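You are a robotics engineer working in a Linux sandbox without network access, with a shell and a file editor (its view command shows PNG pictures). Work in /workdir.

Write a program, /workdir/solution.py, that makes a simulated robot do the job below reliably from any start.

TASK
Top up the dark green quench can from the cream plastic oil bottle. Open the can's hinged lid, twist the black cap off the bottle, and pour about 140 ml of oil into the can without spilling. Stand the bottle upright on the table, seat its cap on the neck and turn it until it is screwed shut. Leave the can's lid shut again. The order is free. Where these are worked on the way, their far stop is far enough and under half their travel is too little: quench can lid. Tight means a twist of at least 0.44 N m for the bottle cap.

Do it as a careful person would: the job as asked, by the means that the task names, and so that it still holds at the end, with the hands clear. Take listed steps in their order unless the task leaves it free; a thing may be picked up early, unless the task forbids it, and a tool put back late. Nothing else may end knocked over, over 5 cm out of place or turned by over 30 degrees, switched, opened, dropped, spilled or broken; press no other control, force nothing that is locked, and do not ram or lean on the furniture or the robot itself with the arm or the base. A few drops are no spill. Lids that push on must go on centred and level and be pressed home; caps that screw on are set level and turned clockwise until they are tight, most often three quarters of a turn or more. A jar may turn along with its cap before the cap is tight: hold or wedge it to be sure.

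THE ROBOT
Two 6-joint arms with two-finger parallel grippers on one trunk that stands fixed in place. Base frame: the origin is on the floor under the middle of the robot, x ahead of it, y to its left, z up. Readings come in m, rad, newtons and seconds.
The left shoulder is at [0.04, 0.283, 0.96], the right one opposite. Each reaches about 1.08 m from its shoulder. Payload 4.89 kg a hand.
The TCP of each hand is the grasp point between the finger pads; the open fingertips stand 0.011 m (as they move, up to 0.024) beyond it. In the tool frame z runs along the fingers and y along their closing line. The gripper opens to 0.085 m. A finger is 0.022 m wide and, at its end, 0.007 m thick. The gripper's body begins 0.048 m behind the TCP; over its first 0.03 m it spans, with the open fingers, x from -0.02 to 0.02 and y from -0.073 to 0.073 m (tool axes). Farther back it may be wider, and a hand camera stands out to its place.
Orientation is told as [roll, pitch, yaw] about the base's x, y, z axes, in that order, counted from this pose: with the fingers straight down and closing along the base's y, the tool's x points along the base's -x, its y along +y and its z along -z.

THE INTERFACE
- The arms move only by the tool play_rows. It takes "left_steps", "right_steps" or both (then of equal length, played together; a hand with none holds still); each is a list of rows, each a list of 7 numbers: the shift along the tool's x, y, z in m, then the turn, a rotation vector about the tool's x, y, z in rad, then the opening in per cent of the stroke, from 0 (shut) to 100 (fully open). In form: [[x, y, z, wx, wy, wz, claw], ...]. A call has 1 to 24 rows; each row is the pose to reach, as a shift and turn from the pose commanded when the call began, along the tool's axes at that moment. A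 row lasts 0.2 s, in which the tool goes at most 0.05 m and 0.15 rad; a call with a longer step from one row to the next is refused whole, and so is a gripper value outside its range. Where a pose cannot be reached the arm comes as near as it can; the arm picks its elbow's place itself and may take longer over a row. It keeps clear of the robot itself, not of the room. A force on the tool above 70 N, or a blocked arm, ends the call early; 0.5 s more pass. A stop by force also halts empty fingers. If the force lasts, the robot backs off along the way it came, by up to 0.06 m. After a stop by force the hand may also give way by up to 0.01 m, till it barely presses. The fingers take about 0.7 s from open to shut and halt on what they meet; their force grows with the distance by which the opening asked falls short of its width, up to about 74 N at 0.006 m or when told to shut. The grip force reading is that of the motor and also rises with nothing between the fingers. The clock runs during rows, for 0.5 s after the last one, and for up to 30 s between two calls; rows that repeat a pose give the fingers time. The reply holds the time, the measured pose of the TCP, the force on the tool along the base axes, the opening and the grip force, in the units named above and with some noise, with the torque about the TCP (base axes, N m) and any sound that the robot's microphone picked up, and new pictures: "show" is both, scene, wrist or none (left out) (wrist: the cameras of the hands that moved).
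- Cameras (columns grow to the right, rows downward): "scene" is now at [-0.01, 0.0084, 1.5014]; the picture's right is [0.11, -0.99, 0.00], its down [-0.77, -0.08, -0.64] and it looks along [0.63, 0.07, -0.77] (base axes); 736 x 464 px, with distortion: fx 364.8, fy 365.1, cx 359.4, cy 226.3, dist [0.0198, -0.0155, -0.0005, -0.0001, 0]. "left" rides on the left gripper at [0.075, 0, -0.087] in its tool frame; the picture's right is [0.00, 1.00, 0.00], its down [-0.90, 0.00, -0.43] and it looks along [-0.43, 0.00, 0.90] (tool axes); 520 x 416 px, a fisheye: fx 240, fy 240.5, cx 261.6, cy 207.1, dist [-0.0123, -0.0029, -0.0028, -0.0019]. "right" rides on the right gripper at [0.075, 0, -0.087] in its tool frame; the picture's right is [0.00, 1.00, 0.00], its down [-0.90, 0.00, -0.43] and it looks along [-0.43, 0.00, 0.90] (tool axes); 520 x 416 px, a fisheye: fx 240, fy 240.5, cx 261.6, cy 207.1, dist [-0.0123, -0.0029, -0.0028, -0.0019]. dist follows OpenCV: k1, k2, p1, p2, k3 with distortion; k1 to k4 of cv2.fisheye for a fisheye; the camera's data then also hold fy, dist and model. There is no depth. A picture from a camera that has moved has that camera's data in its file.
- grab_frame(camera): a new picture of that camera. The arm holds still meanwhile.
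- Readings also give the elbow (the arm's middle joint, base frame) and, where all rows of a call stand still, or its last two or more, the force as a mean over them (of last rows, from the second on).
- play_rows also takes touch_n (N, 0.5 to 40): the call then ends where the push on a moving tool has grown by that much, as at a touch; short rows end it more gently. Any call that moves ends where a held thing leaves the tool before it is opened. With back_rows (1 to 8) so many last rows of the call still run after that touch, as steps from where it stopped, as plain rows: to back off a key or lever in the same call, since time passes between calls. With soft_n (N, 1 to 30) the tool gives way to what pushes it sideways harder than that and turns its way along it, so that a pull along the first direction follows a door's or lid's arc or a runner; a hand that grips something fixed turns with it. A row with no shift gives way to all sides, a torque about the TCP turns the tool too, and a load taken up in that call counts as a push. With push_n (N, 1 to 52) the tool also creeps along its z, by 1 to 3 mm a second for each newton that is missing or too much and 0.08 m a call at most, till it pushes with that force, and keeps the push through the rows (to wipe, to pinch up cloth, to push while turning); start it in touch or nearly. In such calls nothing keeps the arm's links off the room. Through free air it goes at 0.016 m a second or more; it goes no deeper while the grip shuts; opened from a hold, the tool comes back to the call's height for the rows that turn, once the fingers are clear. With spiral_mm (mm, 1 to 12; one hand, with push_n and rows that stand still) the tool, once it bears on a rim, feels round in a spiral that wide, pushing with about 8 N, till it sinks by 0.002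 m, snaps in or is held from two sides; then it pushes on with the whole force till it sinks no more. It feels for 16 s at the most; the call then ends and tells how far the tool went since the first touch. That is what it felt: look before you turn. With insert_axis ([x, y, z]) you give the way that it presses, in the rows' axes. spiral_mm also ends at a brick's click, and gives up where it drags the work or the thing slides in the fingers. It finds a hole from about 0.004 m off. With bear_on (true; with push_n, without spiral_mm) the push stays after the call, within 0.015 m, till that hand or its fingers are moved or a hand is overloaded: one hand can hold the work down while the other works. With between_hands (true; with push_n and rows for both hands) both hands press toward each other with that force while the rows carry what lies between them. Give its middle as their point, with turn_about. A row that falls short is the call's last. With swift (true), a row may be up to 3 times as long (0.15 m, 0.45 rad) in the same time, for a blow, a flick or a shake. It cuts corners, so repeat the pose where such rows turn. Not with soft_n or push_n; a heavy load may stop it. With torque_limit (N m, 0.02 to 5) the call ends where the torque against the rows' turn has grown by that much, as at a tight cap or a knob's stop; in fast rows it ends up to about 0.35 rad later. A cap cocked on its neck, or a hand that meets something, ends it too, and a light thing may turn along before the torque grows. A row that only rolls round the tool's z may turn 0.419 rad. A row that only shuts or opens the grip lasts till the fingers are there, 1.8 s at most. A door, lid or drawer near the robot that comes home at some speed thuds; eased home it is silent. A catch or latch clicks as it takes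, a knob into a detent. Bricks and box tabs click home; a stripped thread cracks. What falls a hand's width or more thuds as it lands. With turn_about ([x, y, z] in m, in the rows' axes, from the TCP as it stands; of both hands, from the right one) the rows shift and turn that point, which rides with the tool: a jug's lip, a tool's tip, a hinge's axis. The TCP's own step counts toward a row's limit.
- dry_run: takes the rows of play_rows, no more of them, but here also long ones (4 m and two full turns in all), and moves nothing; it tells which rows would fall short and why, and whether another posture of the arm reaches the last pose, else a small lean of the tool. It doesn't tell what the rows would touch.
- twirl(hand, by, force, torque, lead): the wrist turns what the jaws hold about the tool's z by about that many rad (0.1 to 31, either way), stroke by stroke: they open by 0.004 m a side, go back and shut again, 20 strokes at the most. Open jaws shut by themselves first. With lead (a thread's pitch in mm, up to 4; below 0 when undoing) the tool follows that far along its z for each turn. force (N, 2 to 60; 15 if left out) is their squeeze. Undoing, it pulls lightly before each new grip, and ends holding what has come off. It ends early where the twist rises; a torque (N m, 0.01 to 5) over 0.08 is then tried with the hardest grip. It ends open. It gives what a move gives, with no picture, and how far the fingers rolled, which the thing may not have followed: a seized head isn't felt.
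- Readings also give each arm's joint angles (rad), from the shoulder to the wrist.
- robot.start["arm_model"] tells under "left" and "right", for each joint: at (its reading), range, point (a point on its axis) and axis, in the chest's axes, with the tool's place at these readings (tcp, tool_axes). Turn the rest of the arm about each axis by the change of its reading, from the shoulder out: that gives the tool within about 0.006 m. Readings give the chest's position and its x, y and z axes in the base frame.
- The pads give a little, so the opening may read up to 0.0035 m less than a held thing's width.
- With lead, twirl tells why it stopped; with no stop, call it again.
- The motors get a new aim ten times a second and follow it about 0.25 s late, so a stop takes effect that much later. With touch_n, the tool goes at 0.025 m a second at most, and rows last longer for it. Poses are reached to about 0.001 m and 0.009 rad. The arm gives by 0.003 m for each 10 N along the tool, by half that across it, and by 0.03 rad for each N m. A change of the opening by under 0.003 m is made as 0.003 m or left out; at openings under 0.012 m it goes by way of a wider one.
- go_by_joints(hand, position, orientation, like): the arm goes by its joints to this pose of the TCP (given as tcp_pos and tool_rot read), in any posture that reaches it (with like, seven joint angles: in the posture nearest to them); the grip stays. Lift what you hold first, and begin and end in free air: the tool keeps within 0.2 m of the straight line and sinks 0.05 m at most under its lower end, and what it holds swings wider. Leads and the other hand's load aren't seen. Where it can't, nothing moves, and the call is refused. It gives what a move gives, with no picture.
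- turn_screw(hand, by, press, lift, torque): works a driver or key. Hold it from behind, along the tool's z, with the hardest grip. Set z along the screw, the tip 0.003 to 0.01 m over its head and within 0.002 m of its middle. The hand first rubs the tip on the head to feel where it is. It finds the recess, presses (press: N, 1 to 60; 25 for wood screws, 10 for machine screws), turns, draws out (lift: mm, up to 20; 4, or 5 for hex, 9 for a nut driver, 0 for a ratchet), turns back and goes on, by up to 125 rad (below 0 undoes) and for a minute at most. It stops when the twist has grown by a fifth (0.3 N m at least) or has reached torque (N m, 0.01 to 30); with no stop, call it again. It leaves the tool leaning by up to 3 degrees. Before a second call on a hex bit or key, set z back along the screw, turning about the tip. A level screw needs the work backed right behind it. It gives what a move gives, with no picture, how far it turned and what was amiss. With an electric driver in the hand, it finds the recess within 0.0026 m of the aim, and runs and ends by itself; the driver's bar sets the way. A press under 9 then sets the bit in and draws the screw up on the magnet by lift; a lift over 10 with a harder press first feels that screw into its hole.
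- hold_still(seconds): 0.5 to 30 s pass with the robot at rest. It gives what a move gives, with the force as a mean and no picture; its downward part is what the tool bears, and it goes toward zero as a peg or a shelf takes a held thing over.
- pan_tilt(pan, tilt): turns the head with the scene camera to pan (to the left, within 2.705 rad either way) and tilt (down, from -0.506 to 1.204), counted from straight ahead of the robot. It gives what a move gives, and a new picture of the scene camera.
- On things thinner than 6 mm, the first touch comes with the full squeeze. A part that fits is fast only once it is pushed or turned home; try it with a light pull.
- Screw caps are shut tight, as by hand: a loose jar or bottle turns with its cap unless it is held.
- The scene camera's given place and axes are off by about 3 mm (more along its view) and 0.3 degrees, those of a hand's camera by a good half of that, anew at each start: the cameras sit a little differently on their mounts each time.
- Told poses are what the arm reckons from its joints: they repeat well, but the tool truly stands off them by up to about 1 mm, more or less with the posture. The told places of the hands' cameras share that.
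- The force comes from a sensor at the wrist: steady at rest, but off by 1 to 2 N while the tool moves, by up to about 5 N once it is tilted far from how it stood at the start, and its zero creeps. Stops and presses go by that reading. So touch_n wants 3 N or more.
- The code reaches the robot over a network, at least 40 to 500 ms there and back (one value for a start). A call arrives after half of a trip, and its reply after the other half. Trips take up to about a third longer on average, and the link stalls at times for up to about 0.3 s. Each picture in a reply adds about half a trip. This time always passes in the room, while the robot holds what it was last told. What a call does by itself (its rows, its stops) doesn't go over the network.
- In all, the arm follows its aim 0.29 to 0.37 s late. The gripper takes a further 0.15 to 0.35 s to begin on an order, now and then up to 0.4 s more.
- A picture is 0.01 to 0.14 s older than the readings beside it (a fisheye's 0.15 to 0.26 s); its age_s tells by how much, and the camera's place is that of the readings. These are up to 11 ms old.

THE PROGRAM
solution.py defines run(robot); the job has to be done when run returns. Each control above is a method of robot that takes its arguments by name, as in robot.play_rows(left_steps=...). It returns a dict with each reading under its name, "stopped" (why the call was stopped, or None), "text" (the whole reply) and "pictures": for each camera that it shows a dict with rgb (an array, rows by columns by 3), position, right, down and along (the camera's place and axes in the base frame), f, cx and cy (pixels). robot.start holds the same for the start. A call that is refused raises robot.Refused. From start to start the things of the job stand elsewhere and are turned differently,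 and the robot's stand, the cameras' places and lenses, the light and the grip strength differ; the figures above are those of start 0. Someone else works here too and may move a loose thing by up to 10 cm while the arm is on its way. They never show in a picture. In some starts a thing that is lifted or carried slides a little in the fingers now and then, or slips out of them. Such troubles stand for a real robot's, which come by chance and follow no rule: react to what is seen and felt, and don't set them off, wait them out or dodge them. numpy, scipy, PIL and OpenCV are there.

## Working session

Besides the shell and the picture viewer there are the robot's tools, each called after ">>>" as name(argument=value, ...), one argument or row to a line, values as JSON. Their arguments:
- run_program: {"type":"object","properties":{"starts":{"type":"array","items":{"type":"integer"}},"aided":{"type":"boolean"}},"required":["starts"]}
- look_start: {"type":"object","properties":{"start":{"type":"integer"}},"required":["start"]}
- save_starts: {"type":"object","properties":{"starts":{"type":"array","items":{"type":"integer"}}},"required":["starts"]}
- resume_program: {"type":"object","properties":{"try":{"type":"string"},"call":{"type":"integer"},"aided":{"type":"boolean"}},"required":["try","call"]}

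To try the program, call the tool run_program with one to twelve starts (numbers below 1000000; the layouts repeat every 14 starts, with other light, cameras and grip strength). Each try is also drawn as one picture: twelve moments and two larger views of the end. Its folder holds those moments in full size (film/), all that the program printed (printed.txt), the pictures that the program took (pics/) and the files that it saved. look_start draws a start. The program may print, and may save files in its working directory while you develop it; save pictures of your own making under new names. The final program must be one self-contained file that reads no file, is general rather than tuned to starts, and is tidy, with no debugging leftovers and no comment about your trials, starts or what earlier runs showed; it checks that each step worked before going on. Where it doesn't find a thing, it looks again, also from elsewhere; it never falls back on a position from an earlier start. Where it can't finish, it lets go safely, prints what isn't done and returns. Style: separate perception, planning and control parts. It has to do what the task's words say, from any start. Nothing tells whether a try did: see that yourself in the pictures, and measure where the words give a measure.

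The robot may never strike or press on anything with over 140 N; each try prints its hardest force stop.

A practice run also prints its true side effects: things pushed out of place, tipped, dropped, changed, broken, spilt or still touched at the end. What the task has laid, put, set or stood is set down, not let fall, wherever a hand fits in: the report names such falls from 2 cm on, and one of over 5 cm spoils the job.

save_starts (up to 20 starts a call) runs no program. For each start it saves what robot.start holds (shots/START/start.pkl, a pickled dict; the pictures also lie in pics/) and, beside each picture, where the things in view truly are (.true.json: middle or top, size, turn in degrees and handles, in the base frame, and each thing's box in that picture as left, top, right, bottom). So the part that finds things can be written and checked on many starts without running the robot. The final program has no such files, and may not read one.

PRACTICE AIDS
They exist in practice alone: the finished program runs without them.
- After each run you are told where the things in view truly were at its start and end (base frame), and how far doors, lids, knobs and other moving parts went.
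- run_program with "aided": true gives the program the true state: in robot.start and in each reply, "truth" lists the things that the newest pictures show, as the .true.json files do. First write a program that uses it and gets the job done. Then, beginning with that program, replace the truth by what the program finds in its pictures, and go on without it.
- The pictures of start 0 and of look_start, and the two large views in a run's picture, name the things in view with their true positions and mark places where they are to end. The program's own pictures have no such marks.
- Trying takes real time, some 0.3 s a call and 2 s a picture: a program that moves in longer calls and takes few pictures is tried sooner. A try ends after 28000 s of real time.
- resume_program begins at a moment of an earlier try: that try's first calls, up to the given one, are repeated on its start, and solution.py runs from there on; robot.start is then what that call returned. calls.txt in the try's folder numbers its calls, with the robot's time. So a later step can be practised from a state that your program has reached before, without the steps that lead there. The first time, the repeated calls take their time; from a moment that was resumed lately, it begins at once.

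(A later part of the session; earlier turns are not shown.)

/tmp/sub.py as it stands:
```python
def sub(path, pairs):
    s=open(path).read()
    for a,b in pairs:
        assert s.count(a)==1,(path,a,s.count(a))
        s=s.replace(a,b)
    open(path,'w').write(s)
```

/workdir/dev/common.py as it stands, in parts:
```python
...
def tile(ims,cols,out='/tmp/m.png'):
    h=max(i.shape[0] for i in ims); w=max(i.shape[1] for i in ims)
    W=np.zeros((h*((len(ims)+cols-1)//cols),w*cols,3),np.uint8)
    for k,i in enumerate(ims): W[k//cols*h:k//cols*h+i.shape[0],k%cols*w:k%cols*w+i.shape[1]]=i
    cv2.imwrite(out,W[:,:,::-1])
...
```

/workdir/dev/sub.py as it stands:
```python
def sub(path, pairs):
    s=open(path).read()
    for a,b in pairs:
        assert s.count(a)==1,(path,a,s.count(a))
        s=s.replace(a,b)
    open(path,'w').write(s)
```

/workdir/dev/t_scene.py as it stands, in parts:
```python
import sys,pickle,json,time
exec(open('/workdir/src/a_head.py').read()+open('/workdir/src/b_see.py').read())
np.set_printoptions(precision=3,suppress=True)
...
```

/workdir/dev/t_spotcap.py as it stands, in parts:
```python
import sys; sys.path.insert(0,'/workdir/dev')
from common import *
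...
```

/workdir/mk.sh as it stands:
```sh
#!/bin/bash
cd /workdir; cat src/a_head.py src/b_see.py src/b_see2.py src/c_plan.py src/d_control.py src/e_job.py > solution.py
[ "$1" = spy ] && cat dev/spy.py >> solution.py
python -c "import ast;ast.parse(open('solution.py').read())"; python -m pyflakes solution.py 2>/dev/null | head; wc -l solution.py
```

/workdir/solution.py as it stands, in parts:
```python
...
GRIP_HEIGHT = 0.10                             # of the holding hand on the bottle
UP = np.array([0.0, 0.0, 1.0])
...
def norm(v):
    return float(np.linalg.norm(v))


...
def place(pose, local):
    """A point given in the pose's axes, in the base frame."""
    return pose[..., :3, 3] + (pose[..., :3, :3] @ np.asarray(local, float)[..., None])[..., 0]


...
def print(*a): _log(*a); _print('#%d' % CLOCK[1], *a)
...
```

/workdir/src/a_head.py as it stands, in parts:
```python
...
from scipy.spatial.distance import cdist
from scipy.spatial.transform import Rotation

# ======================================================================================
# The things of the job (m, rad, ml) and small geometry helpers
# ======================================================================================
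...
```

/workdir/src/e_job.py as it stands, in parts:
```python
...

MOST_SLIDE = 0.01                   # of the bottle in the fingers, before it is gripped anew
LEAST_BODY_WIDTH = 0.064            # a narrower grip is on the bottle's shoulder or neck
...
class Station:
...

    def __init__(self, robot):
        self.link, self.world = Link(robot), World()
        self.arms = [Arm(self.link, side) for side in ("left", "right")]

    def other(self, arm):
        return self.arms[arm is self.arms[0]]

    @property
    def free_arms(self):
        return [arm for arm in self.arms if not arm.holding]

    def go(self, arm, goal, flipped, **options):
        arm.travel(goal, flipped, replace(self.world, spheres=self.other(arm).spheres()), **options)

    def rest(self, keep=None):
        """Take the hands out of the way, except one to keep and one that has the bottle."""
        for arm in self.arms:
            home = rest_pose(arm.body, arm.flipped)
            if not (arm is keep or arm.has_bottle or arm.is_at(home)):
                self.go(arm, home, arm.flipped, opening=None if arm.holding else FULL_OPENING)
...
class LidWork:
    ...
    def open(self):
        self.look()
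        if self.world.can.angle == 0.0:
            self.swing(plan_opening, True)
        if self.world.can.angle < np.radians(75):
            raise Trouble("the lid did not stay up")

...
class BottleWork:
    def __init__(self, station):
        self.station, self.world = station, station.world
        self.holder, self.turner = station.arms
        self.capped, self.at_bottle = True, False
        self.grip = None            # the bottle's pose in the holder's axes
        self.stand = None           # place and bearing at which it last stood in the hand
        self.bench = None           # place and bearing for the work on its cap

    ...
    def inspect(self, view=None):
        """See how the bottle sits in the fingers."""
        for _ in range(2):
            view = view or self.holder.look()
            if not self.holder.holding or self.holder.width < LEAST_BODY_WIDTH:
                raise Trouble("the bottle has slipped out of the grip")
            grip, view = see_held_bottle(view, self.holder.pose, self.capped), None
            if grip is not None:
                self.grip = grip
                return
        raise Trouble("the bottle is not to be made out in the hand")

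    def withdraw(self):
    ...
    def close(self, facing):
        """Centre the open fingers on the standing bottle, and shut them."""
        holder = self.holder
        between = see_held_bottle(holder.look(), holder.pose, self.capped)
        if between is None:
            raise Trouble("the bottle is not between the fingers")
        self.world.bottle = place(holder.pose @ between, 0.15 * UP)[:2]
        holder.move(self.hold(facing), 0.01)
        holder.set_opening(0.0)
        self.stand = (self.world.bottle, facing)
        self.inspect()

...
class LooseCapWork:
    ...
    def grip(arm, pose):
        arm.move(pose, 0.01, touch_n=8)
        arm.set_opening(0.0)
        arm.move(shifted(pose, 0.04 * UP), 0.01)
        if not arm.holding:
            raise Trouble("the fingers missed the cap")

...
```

```bash
cd /workdir; grep -v -E "FORCE" runs/029_start63/log.txt | cut -c1-150 | sed -n 15,110p; grep -h "see_standing_bottle" runs/029_*/log.txt | awk '{print $1,$4,$5,$6}' | tr '\n' ';' | cut -c1-1800
```

```text
   #55 106s see_bottle_top [-0.4  0.8] cap in hand [74.4 -0.9 71. ] tilt 0
   #64 144s [twirl] ['fingers rolled: -5.76', 'strokes: 3', 'stopped: it has come off its thread and is still held']
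   #66 147s == pour the oil
   #71 156s see_held_bottle grip [ 0.  -0.2  0.9] pitch -0.8 err [0.4 0.7 0. ]
   #77 164s see_held_bottle grip [ 0.  -0.1  1. ] pitch -0.9 err [0.5 0.6 0. ]
   #80 173s [play_rows] ["stopped in row 11 (right hand): the force on the tool changed by as much as was asked; the commanded pose now lies on the ro
   #88 183s see_held_bottle grip [-0.5 -0.8 -1.4] pitch -1.0 err [-0.1  0.5  0. ]
   #93 188s see_held_bottle grip [-0.2 -0.3  0.5] pitch -0.5 err [0.  0.7 0.2]
   #96 192s see_held_bottle grip [-0.1 -0.2  0.9] pitch -1.0 err [ 0.4  1.2 -0.1]
   #102 199s see_held_bottle grip [-0.2 -0.2  0.8] pitch -0.9 err [ 0.3  1.2 -0. ]
   #105 208s [play_rows] ["stopped in row 11 (right hand): the force on the tool changed by as much as was asked; the commanded pose now lies on the r
   #113 218s see_held_bottle grip [-0.6 -0.6 -1. ] pitch -0.9 err [-0.2  0.4  0.1]
   #118 223s see_held_bottle grip [ 0.3 -0.3  1.1] pitch -0.6 err [0.4 0.9 0.3]
   #122 228s see_held_bottle grip [ 0.3 -0.2  1.3] pitch -0.9 err [0.6 0.3 0.3]
   #126 236s see_held_bottle grip [-6.1 -0.  -0.6] pitch -3.4 err [ 0.6 -0.5  0.5]
   #131 245s see_held_bottle grip [-9.7 -0.1 -1.9] pitch -4.0 err [0.  0.2 0.1]
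   #131 245s see_oil_depth 32.50
   #135 249s see_held_bottle grip [-9.7 -0.  -1.9] pitch -4.0 err [0.1 0.4 0.2]
   #135 249s see_oil_depth 32.58
   #139 253s see_held_bottle grip [-9.6 -0.2 -1.9] pitch -4.0 err [0.1 0.7 0.3]
   #139 253s see_oil_depth 32.54
   #141 255s plan_tilt_step ml -2 step 2.20
   #142 257s plan_tilt_step ml -1 step 2.20
   #144 263s Trouble while trying to pour the oil: the bottle has slid in the fingers.
   #146 264s see_held_bottle grip [-9.8 -0.2 -2. ] pitch -4.0 err [-0.3 -0.   0.5]
   #149 266s see_held_bottle grip [-9.7 -0.2 -2. ] pitch -4.0 err [-0.2 -0.   0.5]
   #154 275s see_held_bottle grip [-9.7 -0.2 -2. ] pitch -3.9 err [0.2 0.4 0.8]
   #154 275s see_oil_depth 32.38
   #158 279s see_held_bottle grip [-9.7 -0.2 -1.9] pitch -4.0 err [0.7 0.6 0.2]
   #158 279s see_oil_depth 32.24
   #162 283s see_held_bottle grip [-9.7 -0.2 -1.9] pitch -4.1 err [0.2 1.  0.7]
   #162 283s see_oil_depth 32.62
   #164 286s plan_tilt_step ml -0 step 2.20
   #165 288s plan_tilt_step ml 1 step 2.20
   #167 294s Trouble while trying to pour the oil: the bottle has slid in the fingers.
   #169 295s see_held_bottle grip [-9.7 -0.2 -2. ] pitch -4.0 err [-0.4  0.3  0.9]
   #172 297s see_held_bottle grip [-9.7 -0.3 -2. ] pitch -4.0 err [-0.4  0.4  0.9]
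   #177 305s see_held_bottle grip [-9.7 -0.1 -1.9] pitch -4.0 err [-0.1  0.6  0.6]
   #177 305s see_oil_depth 32.14
   #181 310s see_held_bottle grip [-9.7 -0.2 -2. ] pitch -4.0 err [0.3 0.6 0.8]
   #181 310s see_oil_depth 32.37
   #185 313s see_held_bottle grip [-9.7 -0.1 -2. ] pitch -4.0 err [ 0.3 -0.   0.4]
   #185 313s see_oil_depth 32.68
   #187 316s plan_tilt_step ml 1 step 2.20
   #188 318s plan_tilt_step ml -3 step 2.20
   #190 324s Trouble while trying to pour the oil: the bottle has slid in the fingers.
   #192 325s see_held_bottle grip [-9.6 -0.3 -2. ] pitch -4.0 err [0.7 0.6 1.1]
   #195 327s see_held_bottle grip [-9.8 -0.2 -2.2] pitch -3.9 err [0.6 0.5 0.9]
   #195 327s Trouble while trying to pour the oil: the bottle has slid in the fingers.
   #197 329s see_held_bottle grip [-9.7 -0.2 -2. ] pitch -4.0 err [0.7 0.4 1.1]
   #200 331s see_held_bottle grip [-9.7 -0.5 -2. ] pitch -4.0 err [0.7 0.7 1. ]
   #205 340s see_held_bottle grip [-9.7 -0.  -1.9] pitch -4.0 err [ 0.7  0.3 -0.1]
   #205 340s see_oil_depth 32.17
   #209 344s see_held_bottle grip [-9.6 -0.2 -1.9] pitch -4.1 err [0.3 1.  0.1]
   #209 344s see_oil_depth 32.43
   #213 348s see_held_bottle grip [-9.7 -0.2 -2. ] pitch -4.0 err [-0.2  0.4  1. ]
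   #213 348s see_oil_depth 32.74
   #215 351s plan_tilt_step ml -1 step 2.20
   #216 352s plan_tilt_step ml -1 step 2.20
   #217 354s plan_tilt_step ml -2 step 2.20
   #218 356s plan_tilt_step ml -1 step 2.20
   #219 358s plan_tilt_step ml -3 step 2.20
   #220 360s plan_tilt_step ml -3 step 2.20
   #221 361s plan_tilt_step ml -5 step 2.20
   #222 363s plan_tilt_step ml -5 step 2.20
   #223 365s plan_tilt_step ml -4 step 2.20
   #224 367s plan_tilt_step ml -5 step 2.20
   #225 368s plan_tilt_step ml 3 step 2.20
   #226 370s plan_tilt_step ml 25 step 1.40
   #227 372s plan_tilt_step ml 53 step 1.01
   #228 373s plan_tilt_step ml 82 step 0.00
   #229 375s plan_tilt_step ml 98 step 0.00
   #230 376s plan_tilt_step ml 107 step 0.15
   #231 378s plan_tilt_step ml 117 step 0.12
   #232 379s plan_tilt_step ml 123 step 0.03
   #233 381s plan_tilt_step ml 126 step 0.28
   #234 383s plan_tilt_step ml 134 step 0.08
   #235 384s plan_tilt_step ml 138 step 0.00
   #236 386s plan_tilt_step ml 141 step 0.00
   #237 387s plan_tilt_step ml 142 step 0.06
   #238 389s plan_tilt_step ml 143 step 0.20
   #239 390s plan_tilt_step ml 146 step 0.20
   #240 392s plan_tilt_step NONE 150
   #244 396s see_held_bottle grip [-9.6 -0.2 -1.9] pitch -4.0 err [0.  0.9 0.3]
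   #244 396s see_oil_depth 13.68
   #248 400s see_held_bottle grip [-9.6 -0.3 -1.8] pitch -4.1 err [0.5 1.1 0. ]
   #248 400s see_oil_depth 13.82
   #252 405s see_held_bottle grip [-9.7 -0.4 -2. ] pitch -4.1 err [-0.2  0.6  0.3]
   #252 405s see_oil_depth 13.65
   #258 419s see_held_bottle grip [-9.8 -0.4 -2.1] pitch -3.6 err [0.2 0.7 0.4]
   #261 428s [play_rows] ["stopped in row 10 (right hand): the force on the tool changed by as much as was asked; the commanded pose now lies on the r
   #265 432s see_held_bottle grip [-9.9 -0.  -1.9] pitch -3.7 err [-0.2 -0.1  0.6]
   #270 438s see_held_bottle grip [ 0.3 -0.1  0.6] pitch -0.4 err [0.1 0.2 0.1]
   #273 441s see_held_bottle grip [-17.1  -0.2   2.2] pitch 0.4 err [0.2 0.6 0.3]
   #273 441s The bottle has slid in the fingers; gripping it anew.
   #275 443s see_held_bottle grip [-17.1  -0.3   2.2] pitch 0.4 err [0.1 0.6 0.3]
#32 [0.5 1.3] ;#35 [-1.2 0.3] ;#38 [-1. 0.3] ;#325 [-0.5 -0.1] ;#32 [1.6 1.1] ;#35 [0.6 0.5] ;#38 [ 0.2 -0.3];#288 [0.7 0.4] ;#30 [0.6 0.7] ;#33 [-0.3 0.5] ;#36 [-0.1 -0. ];#307 [-0.6 0.5] ;#30 [0.4 2.3] ;#33 [-0.3 1.2] ;#36 [-0.4 0.4] ;#288 [-0.2 1. ];#34 [0.3 0.5] ;#37 [-0.1 -0.1] ;#40 [ 0.1 -0.5];#287 [-0. -0.4] ;#35 [1.6 2. ];#38 [0.3 1.4] ;#41 [-0.2 0.4] ;#382 [-0.6 0.6] ;#30 [ 3.3 -0.7];#33 [0.3 1.1] ;#36 [0.5 0.5] ;#302 [-0.3 1.2] ;#34 [0.3 2.7] ;#37 [-1. 1.2] ;#40 [-0.9 0.7] ;#310 [-0.6 1.5] ;#34 [-0.4 0.9] ;#37 [-0.1 0.1] ;#40 [0.1 0.4] ;#294 [-0.4 0.7] ;#32 [-0.5 0.5] ;#35 [-1. -0.4] ;#38 [-0.8 -0.4] ;#292 [-0.6 -0.4] ;#32 [ 2.9 -1.;#35 [ 0.7 -0.2];#38 [ 0.3 -0.1];#293 [0.4 0.3] ;#30 [2.4 1.1] ;#33 [1.1 1. ];#36 [1. 0.5] ;#288 [0.8 1.2] ;
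```

```bash
cd /workdir; cat > /tmp/p.py <<'EOF'
import sys; sys.path.insert(0,'/workdir/dev')
from sub import sub
sub('/workdir/src/e_job.py',[
("""    @property
    def has_slid(self):
        return norm(place(self.grip, GRIP_HEIGHT * UP)) > MOST_SLIDE or abs(self.grip[2, 2]) > 0.1

""",""),
("""        self.stand = None           # place and bearing at which""","""        self.has_slid = False       # since it was last gripped
        self.stand = None           # place and bearing at which"""),
("""                self.grip = grip
                return
""","""                self.grip = grip
                self.has_slid |= norm(place(grip, GRIP_HEIGHT * UP)) > MOST_SLIDE or abs(grip[2, 2]) > MOST_LEAN
                return
"""),
("""        self.stand = (self.world.bottle, facing)
""","""        self.stand, self.has_slid = (self.world.bottle, facing), False
"""),
("""MOST_SLIDE = 0.01                   # of the bottle""","""MOST_SLIDE, MOST_LEAN = 0.01, 0.1   # of the bottle"""),
])
EOF
python /tmp/p.py; sed -i 's/; python -m pyflakes solution.py 2>\/dev\/null | head//' mk.sh; ./mk.sh; cat > dev/lint.py <<'EOF'
import ast,re,builtins,symtable,collections
src=open('/workdir/solution.py').read(); t=ast.parse(src)
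names=collections.Counter(); defs=set(); attrs_set=set()
for n in ast.walk(t):
    if isinstance(n,ast.Name) and isinstance(n.ctx,ast.Load): names[n.id]+=1
    elif isinstance(n,ast.Attribute):
        if isinstance(n.ctx,ast.Load): names[n.attr]+=1
        else: attrs_set.add(n.attr)
    elif isinstance(n,(ast.FunctionDef,ast.ClassDef)): defs.add(n.name)
    elif isinstance(n,ast.alias): defs.add((n.asname or n.name).split('.')[0])
    elif isinstance(n,ast.Name): defs.add(n.id)
print('unused',sorted(d for d in defs|attrs_set if not names[d]))
top=symtable.symtable(src,'s','exec'); G={s.get_name() for s in top.get_symbols() if s.is_assigned() or s.is_imported() or s.is_namespace()}
def walk(tb):
    for s in tb.get_symbols():
        if s.is_global() and s.is_referenced() and s.get_name() not in G and not hasattr(builtins,s.get_name()): print('undefined',tb.get_name(),s.get_name())
    for c in tb.get_children(): walk(c)
walk(top)
for f in ast.walk(t):
    if isinstance(f,ast.FunctionDef):
        loads={n.id for n in ast.walk(f) if isinstance(n,ast.Name) and isinstance(n.ctx,ast.Load)}
        st={n.id for n in ast.walk(f) if isinstance(n,ast.Name) and isinstance(n.ctx,ast.Store)}|{a.arg for a in f.args.args}
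        u=st-loads-{'_','self'}
        if u: print('unused local',f.name,u)
L=src.split('\n')
for i,l in enumerate(L):
    if len(l)>120 or l!=l.rstrip(): print('line',i+1)
    if re.match(r'(def|class|@dataclass|# ====)',l) and not (L[i-1].startswith(('@','#')) or (L[i-1]=='' and L[i-2]=='' and L[i-3]!='')): print('blank',i+1,l[:30])
EOF
python dev/lint.py; grep -n "#" solution.py | grep -v "====" | cut -c1-150
```

```text
1972 solution.py
unused ['_', '__init__', 'run']
blank 21 # ============================
blank 202 class View:
22:# The things of the job (m, rad, ml) and small geometry helpers
26:MOVED_BY = 0.115                               # the farthest that a thing may be from where it was seen
29:TABLE_HALF = np.array([0.2675, 0.37])          # half depth (towards the wall), half width
33:LID_HALF, LID_FALLS_BACK = 0.0016, np.radians(100.5)       # from this angle on it falls to its stop
34:HINGE_OUT, HINGE_Z = 0.059, RIM_Z + 0.004      # hinge axis: from the can's axis, height
37:ML_PER_M = 1e6 * np.pi * CAN_BORE ** 2         # of oil level in the can
41:                           [0.17, 0.0166], [0.176, MOUTH_RADIUS]])      # height, radius
42:RING_BOTTOM, RING_TOP, RING_RADIUS = 0.1802, 0.1823, 0.0175              # the dark ring on the neck
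43:CAP_BOTTOM, CAP_TOP, CAP_RADIUS = 0.1855, 0.201, 0.0178                  # when it is screwed shut
45:GRIP_HEIGHT = 0.10                             # of the holding hand on the bottle
199:# Perception
400:TONES = np.array([[0.2, 0.2, 0.2], [-1.5, 3.0, -1.5], [1.5, 0.0, -1.5]]).T    # edges in light and in hue
642:    axis: object = None         # its bearing, if the cap stands on its side like a wheel
698:# Planning. "Ease" is clearance or joint room over the amount wished for: 1 is comfortable,
699:# 0 is a collision or a limit.
706:OVERLOOK = 0.16                          # so much higher, the hand passes over the bottle wherever it stands
708:ML_PER_DEGREE, FLOW_LAG = 19.0, 5.0      # oil that a further tilt frees, and the seconds it takes to run out
709:RIPPLE_ML = 12.0                         # how much too high the level looks while oil falls on it
710:TIP_FROM, TIP_TO = np.radians([-30, 60])     # the hand's leans for a quarter turn of the loose cap
711:WHEEL_GRIP = 0.015                           # height at which to take it when it stands on its side
714:BAR_AT, BAR_RADIUS, BAR_HEIGHT = np.array([-0.095, -0.365]), 0.04, 0.16     # leans on the table's right end
735:    bottle: object = None           # its place, or None while it is carried
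736:    spheres: object = None          # the other arm: centres and radii
1059:    LIP_BACK = [0.115, 0.028, 0.022, 0.018, 0.015, 0.012]       # from the can's axis
1060:    LIP_OVER = [0.12, 0.1, 0.08, 0.058, 0.04, 0.03]           # above its rim
1164:# Control
1197:        self.aim = self.pose                 # the pose last commanded
1198:        self.opening = FULL_OPENING          # the opening last commanded
1199:        self.mount = None                    # the camera's true place in the tool's axes
1356:# The job. Every step starts from what is seen and felt, so it can be run again after trouble.
1359:MOST_SLIDE, MOST_LEAN = 0.01, 0.1   # of the bottle in the fingers, before it is gripped anew
1360:LEAST_BODY_WIDTH = 0.064            # a narrower grip is on the bottle's shoulder or neck
1361:GAP_SHUT, GAP_SEATED, GAP_BARE = 0.0042, 0.009, 0.0135      # most neck that shows under the cap
1362:DRY_TILT = np.radians(60)           # no oil runs before it
1519:        self.grip = None            # the bottle's pose in the holder's axes
1520:        self.has_slid = False       # since it was last gripped
1521:        self.stand = None           # place and bearing at which it last stood in the hand
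1522:        self.bench = None           # place and bearing for the work on its cap
1740:        self.seat = None            # the turner's pose as the cap came off, counted from the bottle's place
```

```bash
cd /workdir; python - <<'EOF'
import re
p='/workdir/src/a_head.py'; s=open(p).read()
s=s.replace("from scipy.spatial.transform import Rotation\n\n# ===","from scipy.spatial.transform import Rotation\n\n\n# ===")
s=s.replace("# Perception\n# ======================================================================================\n\nclass View","# Perception\n# ======================================================================================\n\n\nclass View")
open(p,'w').write(s)
EOF
./mk.sh; python dev/lint.py; grep -n -E "truth|pickle|open\(" solution.py | head
```

```text
1973 solution.py
unused ['_', '__init__', 'run']
blank 203 class View:
1496:    def open(self):
1867:            self.lid.open()
```

>>> run_program(
  starts=[100,101,102,103,104,105,106,107,108,109,110,111],
)

```text
start 100: the program ran to its end; ended at 458 s after 231 calls; force stops 0; side effects: none; picture: runs/030_start100/film.png
truly, at the start (base frame, m): quench can lid middle [0.806, -0.159, 0.976], turned to -0.0 degrees (shut 0.0, open 105.0); quenching oil bottle middle [0.786, 0.111, 0.889], turned 83.0 degrees; oil quench can middle [0.804, -0.159, 0.88], turned 70.0 degrees; welding table top [0.822, -0.083, 0.79], turned -45.0 degrees; bottle cap middle [0.786, 0.111, 0.983], turned 83.0 degrees
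truly, at the end (base frame, m): quench can lid middle [0.806, -0.16, 0.976], turned to -0.0 degrees (shut 0.0, open 105.0); quenching oil bottle middle [0.708, 0.073, 0.889], turned 115.0 degrees; oil quench can middle [0.804, -0.159, 0.88], turned 70.0 degrees; welding table top [0.822, -0.083, 0.79], turned -45.0 degrees
truly, parts that move: quench can lid turns from 0 (shut) to 105 (open) degrees: -0 at the start, -0 to 105 on the way, -0 at the end
Poured about 140 ml.
The job is done.

start 101: the program ran to its end; ended at 460 s after 213 calls; force stops 0; side effects: none; picture: runs/030_start101/film.png
truly, at the start (base frame, m): quench can lid middle [0.805, -0.194, 0.976], turned to -0.0 degrees (shut 0.0, open 105.0); quenching oil bottle middle [0.709, 0.07, 0.889], turned 27.0 degrees; oil quench can middle [0.807, -0.194, 0.88], turned -87.0 degrees; bottle cap middle [0.709, 0.07, 0.983], turned 27.0 degrees
truly, at the end (base frame, m): quench can lid middle [0.805, -0.194, 0.976], turned to -0.0 degrees (shut 0.0, open 105.0); quenching oil bottle middle [0.715, 0.067, 0.889], turned 16.0 degrees; oil quench can middle [0.807, -0.194, 0.88], turned -87.0 degrees; welding table top [0.723, 0.06, 0.79], turned -90.0 degrees
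truly, parts that move: quench can lid turns from 0 (shut) to 105 (open) degrees: -0 at the start, -0 to 95.3 on the way, -0 at the end
Poured about 139 ml.
The job is done.

start 102: the program ran to its end; ended at 471 s after 227 calls; force stops 0; side effects: none; picture: runs/030_start102/film.png
truly, at the start (base frame, m): quench can lid middle [0.736, -0.297, 0.976], turned to -0.0 degrees (shut 0.0, open 105.0); quenching oil bottle middle [0.708, -0.113, 0.889], turned 161.0 degrees; oil quench can middle [0.736, -0.295, 0.88], turned 11.0 degrees; welding table top [0.723, 0.01, 0.79], turned -90.0 degrees
truly, at the end (base frame, m): quench can lid middle [0.736, -0.297, 0.976], turned to -0.0 degrees (shut 0.0, open 105.0); quenching oil bottle middle [0.629, -0.076, 0.889], turned 165.0 degrees; oil quench can middle [0.736, -0.295, 0.88], turned 11.0 degrees; welding table top [0.723, 0.01, 0.79], turned -90.0 degrees
truly, parts that move: quench can lid turns from 0 (shut) to 105 (open) degrees: -0 at the start, -0 to 105 on the way, -0 at the end
Poured about 139 ml.
The job is done.

start 103: the program ran to its end; ended at 443 s after 206 calls; force stops 0; side effects: none; picture: runs/030_start103/film.png
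truly, at the start (base frame, m): quench can lid middle [0.734, -0.261, 0.976], turned to -0.0 degrees (shut 0.0, open 105.0); quenching oil bottle middle [0.519, 0.108, 0.889], turned 33.0 degrees; oil quench can middle [0.735, -0.263, 0.88], turned -163.0 degrees; welding table top [0.723, 0.01, 0.79], turned -90.0 degrees; bottle cap middle [0.519, 0.108, 0.983], turned 33.0 degrees
truly, at the end (base frame, m): quench can lid middle [0.734, -0.261, 0.976], turned to -0.0 degrees (shut 0.0, open 105.0); quenching oil bottle middle [0.516, 0.11, 0.889], turned 34.0 degrees; oil quench can middle [0.735, -0.263, 0.88], turned -163.0 degrees; welding table top [0.723, 0.01, 0.79], turned -90.0 degrees; bottle cap middle [0.516, 0.11, 0.983], turned 92.0 degrees
truly, parts that move: quench can lid turns from 0 (shut) to 105 (open) degrees: -0 at the start, -0 to 105 on the way, -0 at the end
Poured about 132 ml.
The job is done.

start 104: the program ran to its end; ended at 480 s after 215 calls; force stops 0; side effects: none; picture: runs/030_start104/film.png
truly, at the start (base frame, m): quench can lid middle [0.889, -0.145, 0.976], turned to -0.0 degrees (shut 0.0, open 105.0); quenching oil bottle middle [0.542, 0.04, 0.889], turned -13.0 degrees; oil quench can middle [0.891, -0.146, 0.88], turned -131.0 degrees; welding table top [0.773, -0.04, 0.79], turned -90.0 degrees; bottle cap middle [0.542, 0.04, 0.983], turned -13.0 degrees
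truly, at the end (base frame, m): quench can lid middle [0.889, -0.145, 0.976], turned to -0.0 degrees (shut 0.0, open 105.0); quenching oil bottle middle [0.533, 0.043, 0.889], turned -12.0 degrees; oil quench can middle [0.891, -0.146, 0.88], turned -131.0 degrees; welding table top [0.773, -0.04, 0.79], turned -90.0 degrees
truly, parts that move: quench can lid turns from 0 (shut) to 105 (open) degrees: -0 at the start, -0 to 105 on the way, -0 at the end
Poured about 134 ml.
The job is done.

start 105: the program ran to its end; ended at 529 s after 219 calls; force stops 0; side effects: none; picture: runs/030_start105/film.png
truly, at the start (base frame, m): quench can lid middle [0.829, -0.263, 0.976], turned to -0.0 degrees (shut 0.0, open 105.0); quenching oil bottle middle [0.701, 0.049, 0.889], turned -127.0 degrees; oil quench can middle [0.831, -0.262, 0.88], turned -70.0 degrees; welding table top [0.823, -0.24, 0.79], turned -90.0 degrees; bottle cap middle [0.701, 0.049, 0.983], turned -127.0 degrees
truly, at the end (base frame, m): quench can lid middle [0.83, -0.263, 0.976], turned to -0.0 degrees (shut 0.0, open 105.0); quenching oil bottle middle [0.684, 0.05, 0.889], turned -125.0 degrees; oil quench can middle [0.831, -0.262, 0.88], turned -71.0 degrees; welding table top [0.823, -0.24, 0.79], turned -90.0 degrees
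truly, parts that move: quench can lid turns from 0 (shut) to 105 (open) degrees: -0 at the start, -0 to 95.2 on the way, -0 at the end
Poured about 145 ml.
The job is done.

start 106: the program ran to its end; ended at 474 s after 203 calls; force stops 0; side effects: none; picture: runs/030_start106/film.png
truly, at the start (base frame, m): quench can lid middle [0.579, -0.275, 0.976], turned to -0.0 degrees (shut 0.0, open 105.0); quenching oil bottle middle [0.543, -0.001, 0.889], turned 134.0 degrees; oil quench can middle [0.579, -0.277, 0.88], turned 178.0 degrees; welding table top [0.723, -0.04, 0.79], turned -90.0 degrees; bottle cap middle [0.543, -0.001, 0.983], turned 134.0 degrees
truly, at the end (base frame, m): quench can lid middle [0.579, -0.275, 0.976], turned to -0.0 degrees (shut 0.0, open 105.0); quenching oil bottle middle [0.552, 0.008, 0.889], turned 125.0 degrees; oil quench can middle [0.579, -0.277, 0.88], turned 178.0 degrees; welding table top [0.723, -0.04, 0.79], turned -90.0 degrees; bottle cap middle [0.552, 0.008, 0.984], turned -177.0 degrees
truly, parts that move: quench can lid turns from 0 (shut) to 105 (open) degrees: -0 at the start, -0 to 105 on the way, -0 at the end
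Poured about 143 ml.
The job is done.

start 107: the program ran to its end; ended at 448 s after 219 calls; force stops 0; side effects: none; picture: runs/030_start107/film.png
truly, at the start (base frame, m): quench can lid middle [0.853, -0.069, 0.976], turned to -0.0 degrees (shut 0.0, open 105.0); quenching oil bottle middle [0.584, 0.104, 0.889], turned 169.0 degrees; oil quench can middle [0.852, -0.067, 0.88], turned 45.0 degrees; welding table top [0.772, -0.04, 0.79], turned -90.0 degrees; bottle cap middle [0.584, 0.104, 0.983], turned 169.0 degrees
truly, at the end (base frame, m): quench can lid middle [0.854, -0.069, 0.976], turned to -0.0 degrees (shut 0.0, open 105.0); quenching oil bottle middle [0.581, 0.112, 0.889], turned 163.0 degrees; oil quench can middle [0.852, -0.067, 0.88], turned 45.0 degrees; welding table top [0.772, -0.04, 0.79], turned -90.0 degrees
truly, parts that move: quench can lid turns from 0 (shut) to 105 (open) degrees: -0 at the start, -0 to 105 on the way, -0 at the end
Poured about 141 ml.
The job is done.

start 108: the program ran to its end; ended at 476 s after 241 calls; force stops 0; side effects: none; picture: runs/030_start108/film.png
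truly, at the start (base frame, m): quench can lid middle [0.877, -0.239, 0.976], turned to -0.0 degrees (shut 0.0, open 105.0); quenching oil bottle middle [0.536, -0.051, 0.889], turned -10.0 degrees; oil quench can middle [0.875, -0.238, 0.88], turned 74.0 degrees; welding table top [0.723, 0.01, 0.79], turned -90.0 degrees; bottle cap middle [0.536, -0.051, 0.983], turned -10.0 degrees
truly, at the end (base frame, m): quench can lid middle [0.877, -0.239, 0.976], turned to -0.0 degrees (shut 0.0, open 105.0); quenching oil bottle middle [0.524, -0.049, 0.889], turned -7.0 degrees; oil quench can middle [0.875, -0.238, 0.88], turned 74.0 degrees; welding table top [0.723, 0.01, 0.79], turned -90.0 degrees
truly, parts that move: quench can lid turns from 0 (shut) to 105 (open) degrees: -0 at the start, -0 to 105 on the way, -0 at the end
Poured about 134 ml.
The job is done.

start 109: the program ran to its end; ended at 434 s after 212 calls; force stops 0; side effects: none; picture: runs/030_start109/film.png
truly, at the start (base frame, m): quench can lid middle [0.835, -0.259, 0.976], turned to -0.0 degrees (shut 0.0, open 105.0); quenching oil bottle middle [0.724, 0.148, 0.889], turned 157.0 degrees; oil quench can middle [0.837, -0.259, 0.88], turned -94.0 degrees; welding table top [0.822, -0.04, 0.79], turned -90.0 degrees; bottle cap middle [0.724, 0.148, 0.983], turned 157.0 degrees
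truly, at the end (base frame, m): quench can lid middle [0.835, -0.259, 0.976], turned to -0.0 degrees (shut 0.0, open 105.0); quenching oil bottle middle [0.724, 0.145, 0.889], turned 146.0 degrees; oil quench can middle [0.837, -0.259, 0.88], turned -94.0 degrees; welding table top [0.822, -0.04, 0.79], turned -90.0 degrees
truly, parts that move: quench can lid turns from 0 (shut) to 105 (open) degrees: -0 at the start, -0 to 94.7 on the way, -0 at the end
Poured about 136 ml.
The job is done.

start 110: the program ran to its end; ended at 420 s after 217 calls; force stops 0; side effects: none; picture: runs/030_start110/film.png
truly, at the start (base frame, m): quench can lid middle [0.748, -0.262, 0.976], turned to -0.0 degrees (shut 0.0, open 105.0); quenching oil bottle middle [0.625, 0.066, 0.889], turned 54.0 degrees; oil quench can middle [0.748, -0.26, 0.88], turned 4.0 degrees; welding table top [0.823, 0.01, 0.79], turned -90.0 degrees; bottle cap middle [0.625, 0.066, 0.983], turned 54.0 degrees
truly, at the end (base frame, m): quench can lid middle [0.748, -0.262, 0.976], turned to -0.0 degrees (shut 0.0, open 105.0); quenching oil bottle middle [0.624, 0.07, 0.889], turned 46.0 degrees; oil quench can middle [0.748, -0.26, 0.88], turned 4.0 degrees; welding table top [0.823, 0.01, 0.79], turned -90.0 degrees; bottle cap middle [0.624, 0.07, 0.983], turned 106.0 degrees
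truly, parts that move: quench can lid turns from 0 (shut) to 105 (open) degrees: -0 at the start, -0 to 105 on the way, -0 at the end
Poured about 137 ml.
The job is done.

start 111: the program ran to its end; ended at 398 s after 208 calls; force stops 0; side effects: none; picture: runs/030_start111/film.png
truly, at the start (base frame, m): quench can lid middle [0.571, -0.185, 0.976], turned to -0.0 degrees (shut 0.0, open 105.0); quenching oil bottle middle [0.583, 0.057, 0.889], turned 110.0 degrees; oil quench can middle [0.571, -0.187, 0.88], turned -170.0 degrees; welding table top [0.773, 0.01, 0.79], turned -90.0 degrees; bottle cap middle [0.583, 0.057, 0.983], turned 110.0 degrees
truly, at the end (base frame, m): quench can lid middle [0.571, -0.185, 0.976], turned to -0.0 degrees (shut 0.0, open 105.0); quenching oil bottle middle [0.586, 0.062, 0.889], turned 104.0 degrees; oil quench can middle [0.571, -0.187, 0.88], turned -170.0 degrees; welding table top [0.773, 0.01, 0.79], turned -90.0 degrees; bottle cap middle [0.586, 0.062, 0.984], turned 165.0 degrees
truly, parts that move: quench can lid turns from 0 (shut) to 105 (open) degrees: -0 at the start, -0 to 105 on the way, -0 at the end
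Poured about 143 ml.
The job is done.
```

View /workdir/runs/030_start100/film.png

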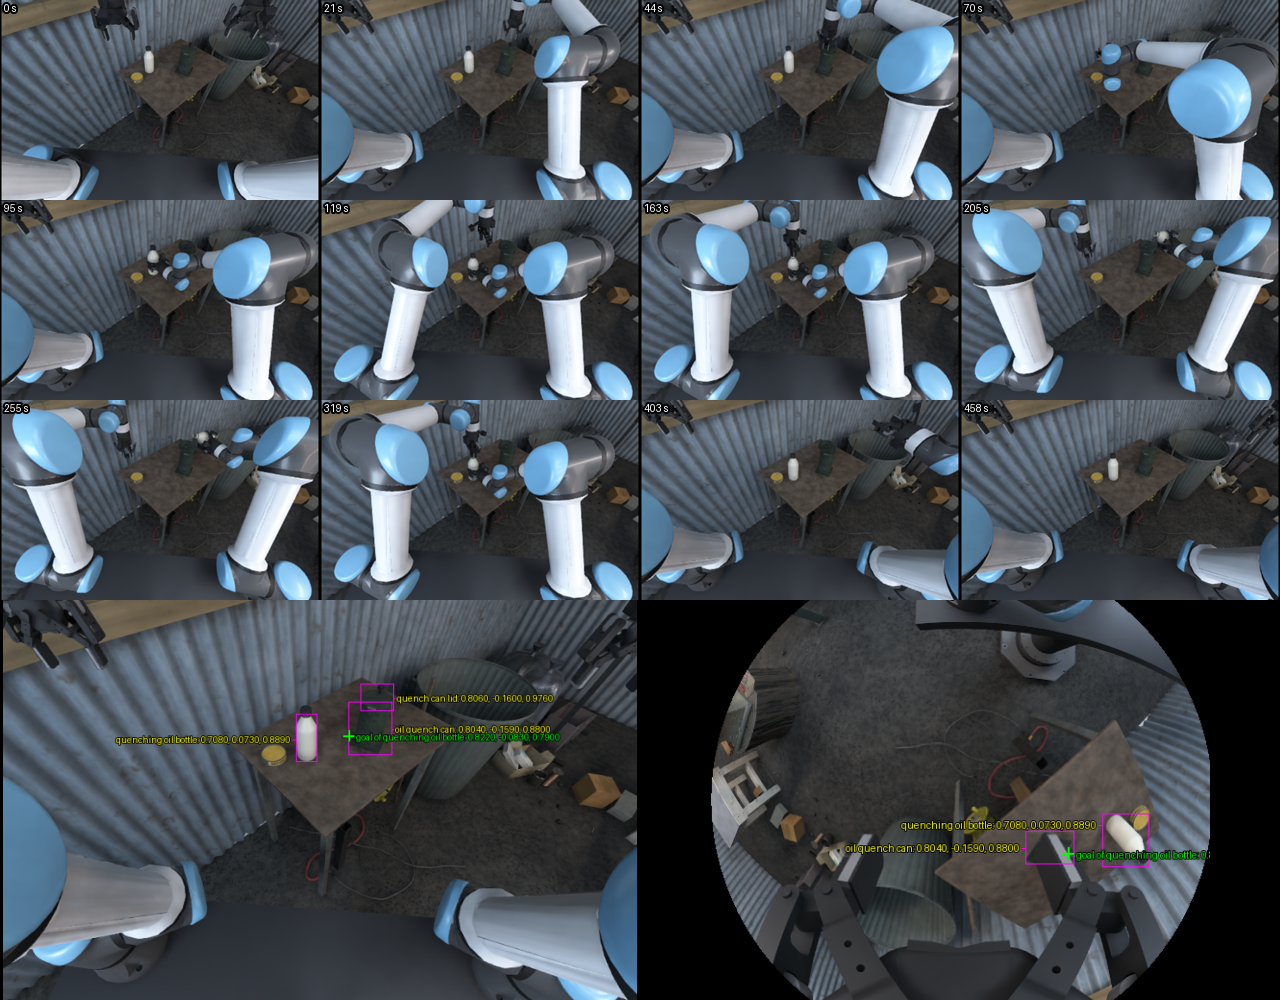

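```bash
cd /workdir; ls runs/030_start100 runs/030_start100/film; ls runs/030_start100/pics | tr '\n' ' '
```

```text
runs/030_start100:
calls.txt
film
film.png
pics
printed.txt
solution.py

runs/030_start100/film:
00_0s.png
01_21s.png
02_44s.png
03_70s.png
04_95s.png
05_119s.png
06_163s.png
07_205s.png
08_255s.png
09_319s.png
10_403s.png
11_458s.png
000_left.json 000_left.png 000_right.json 000_right.png 000_scene.json 000_scene.png 005_scene.json 005_scene.png 009_right.json 009_right.png 014_right.json 014_right.png 031_right.json 031_right.png 035_scene.json 035_scene.png 041_right.json 041_right.png 044_right.json 044_right.png 048_right.json 048_right.png 051_right.json 051_right.png 057_right.json 057_right.png 061_right.json 061_right.png 065_right.json 065_right.png 074_right.json 074_right.png 080_right.json 080_right.png 084_left.json 084_left.png 087_left.json 087_left.png 107_right.json 107_right.png 113_right.json 113_right.png 119_right.json 119_right.png 123_right.json 123_right.png 127_right.json 127_right.png 129_right.json 129_right.png 131_right.json 131_right.png 132_right.json 132_right.png 133_right.json 133_right.png 134_right.json 134_right.png 135_right.json 135_right.png 136_right.json 136_right.png 137_right.json 137_right.png 139_right.json 139_right.png 140_right.json 140_right.png 141_right.json 141_right.png 142_right.json 142_right.png 143_right.json 143_right.png 144_right.json 144_right.png 145_right.json 145_right.png 147_right.json 147_right.png 148_right.json 148_right.png 149_right.json 149_right.png 150_right.json 150_right.png 151_right.json 151_right.png 152_right.json 152_right.png 153_right.json 153_right.png 154_right.json 154_right.png 156_right.json 156_right.png 157_right.json 157_right.png 161_right.json 161_right.png 165_right.json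 165_right.png 170_right.json 170_right.png 177_right.json 177_right.png 185_right.json 185_right.png 190_right.json 190_right.png 193_left.json 193_left.png 197_left.json 197_left.png 207_right.json 207_right.png 214_left.json 214_left.png 218_left.json 218_left.png 234_right.json 234_right.png 241_right.json 241_right.png 245_scene.json 245_scene.png 250_right.json 250_right.png 267_right.json 267_right.png 
```

```bash
cd /workdir/dev; cat > m_end.py <<'EOF'
from common import *
ims=[]
for run in sorted(glob.glob('/workdir/runs/%s_*'%sys.argv[1])):
    P=sorted(glob.glob(run+'/pics/*.png')); sc=max(i for i,p in enumerate(P) if 'scene' in p)
    def meta(p): return json.load(open(p[:-4]+'.json'))
    tilted=[p for p in P if 'scene' not in p and abs(meta(p)['right'][2])>.7]
    def load(p,box=None):
        im=cv2.imread(p)[:,:,::-1]; im=(255*(im/255.)**.7).astype(np.uint8)
        x,y,r=box; return cv2.resize(im[max(y-r,0):y+r,x-r:x+r],(200,200),interpolation=cv2.INTER_AREA)
    row=np.hstack([load(tilted[-1],(260,208,205)),load(P[sc-2],(260,110,75)),load(P[-1],(260,170,130))]).copy()
    cv2.putText(row,run.split('start')[1],(3,14),0,.5,(255,255,0),1); ims.append(row)
tile(ims,2)
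EOF
python m_end.py 030
```

```text
(no output)
```

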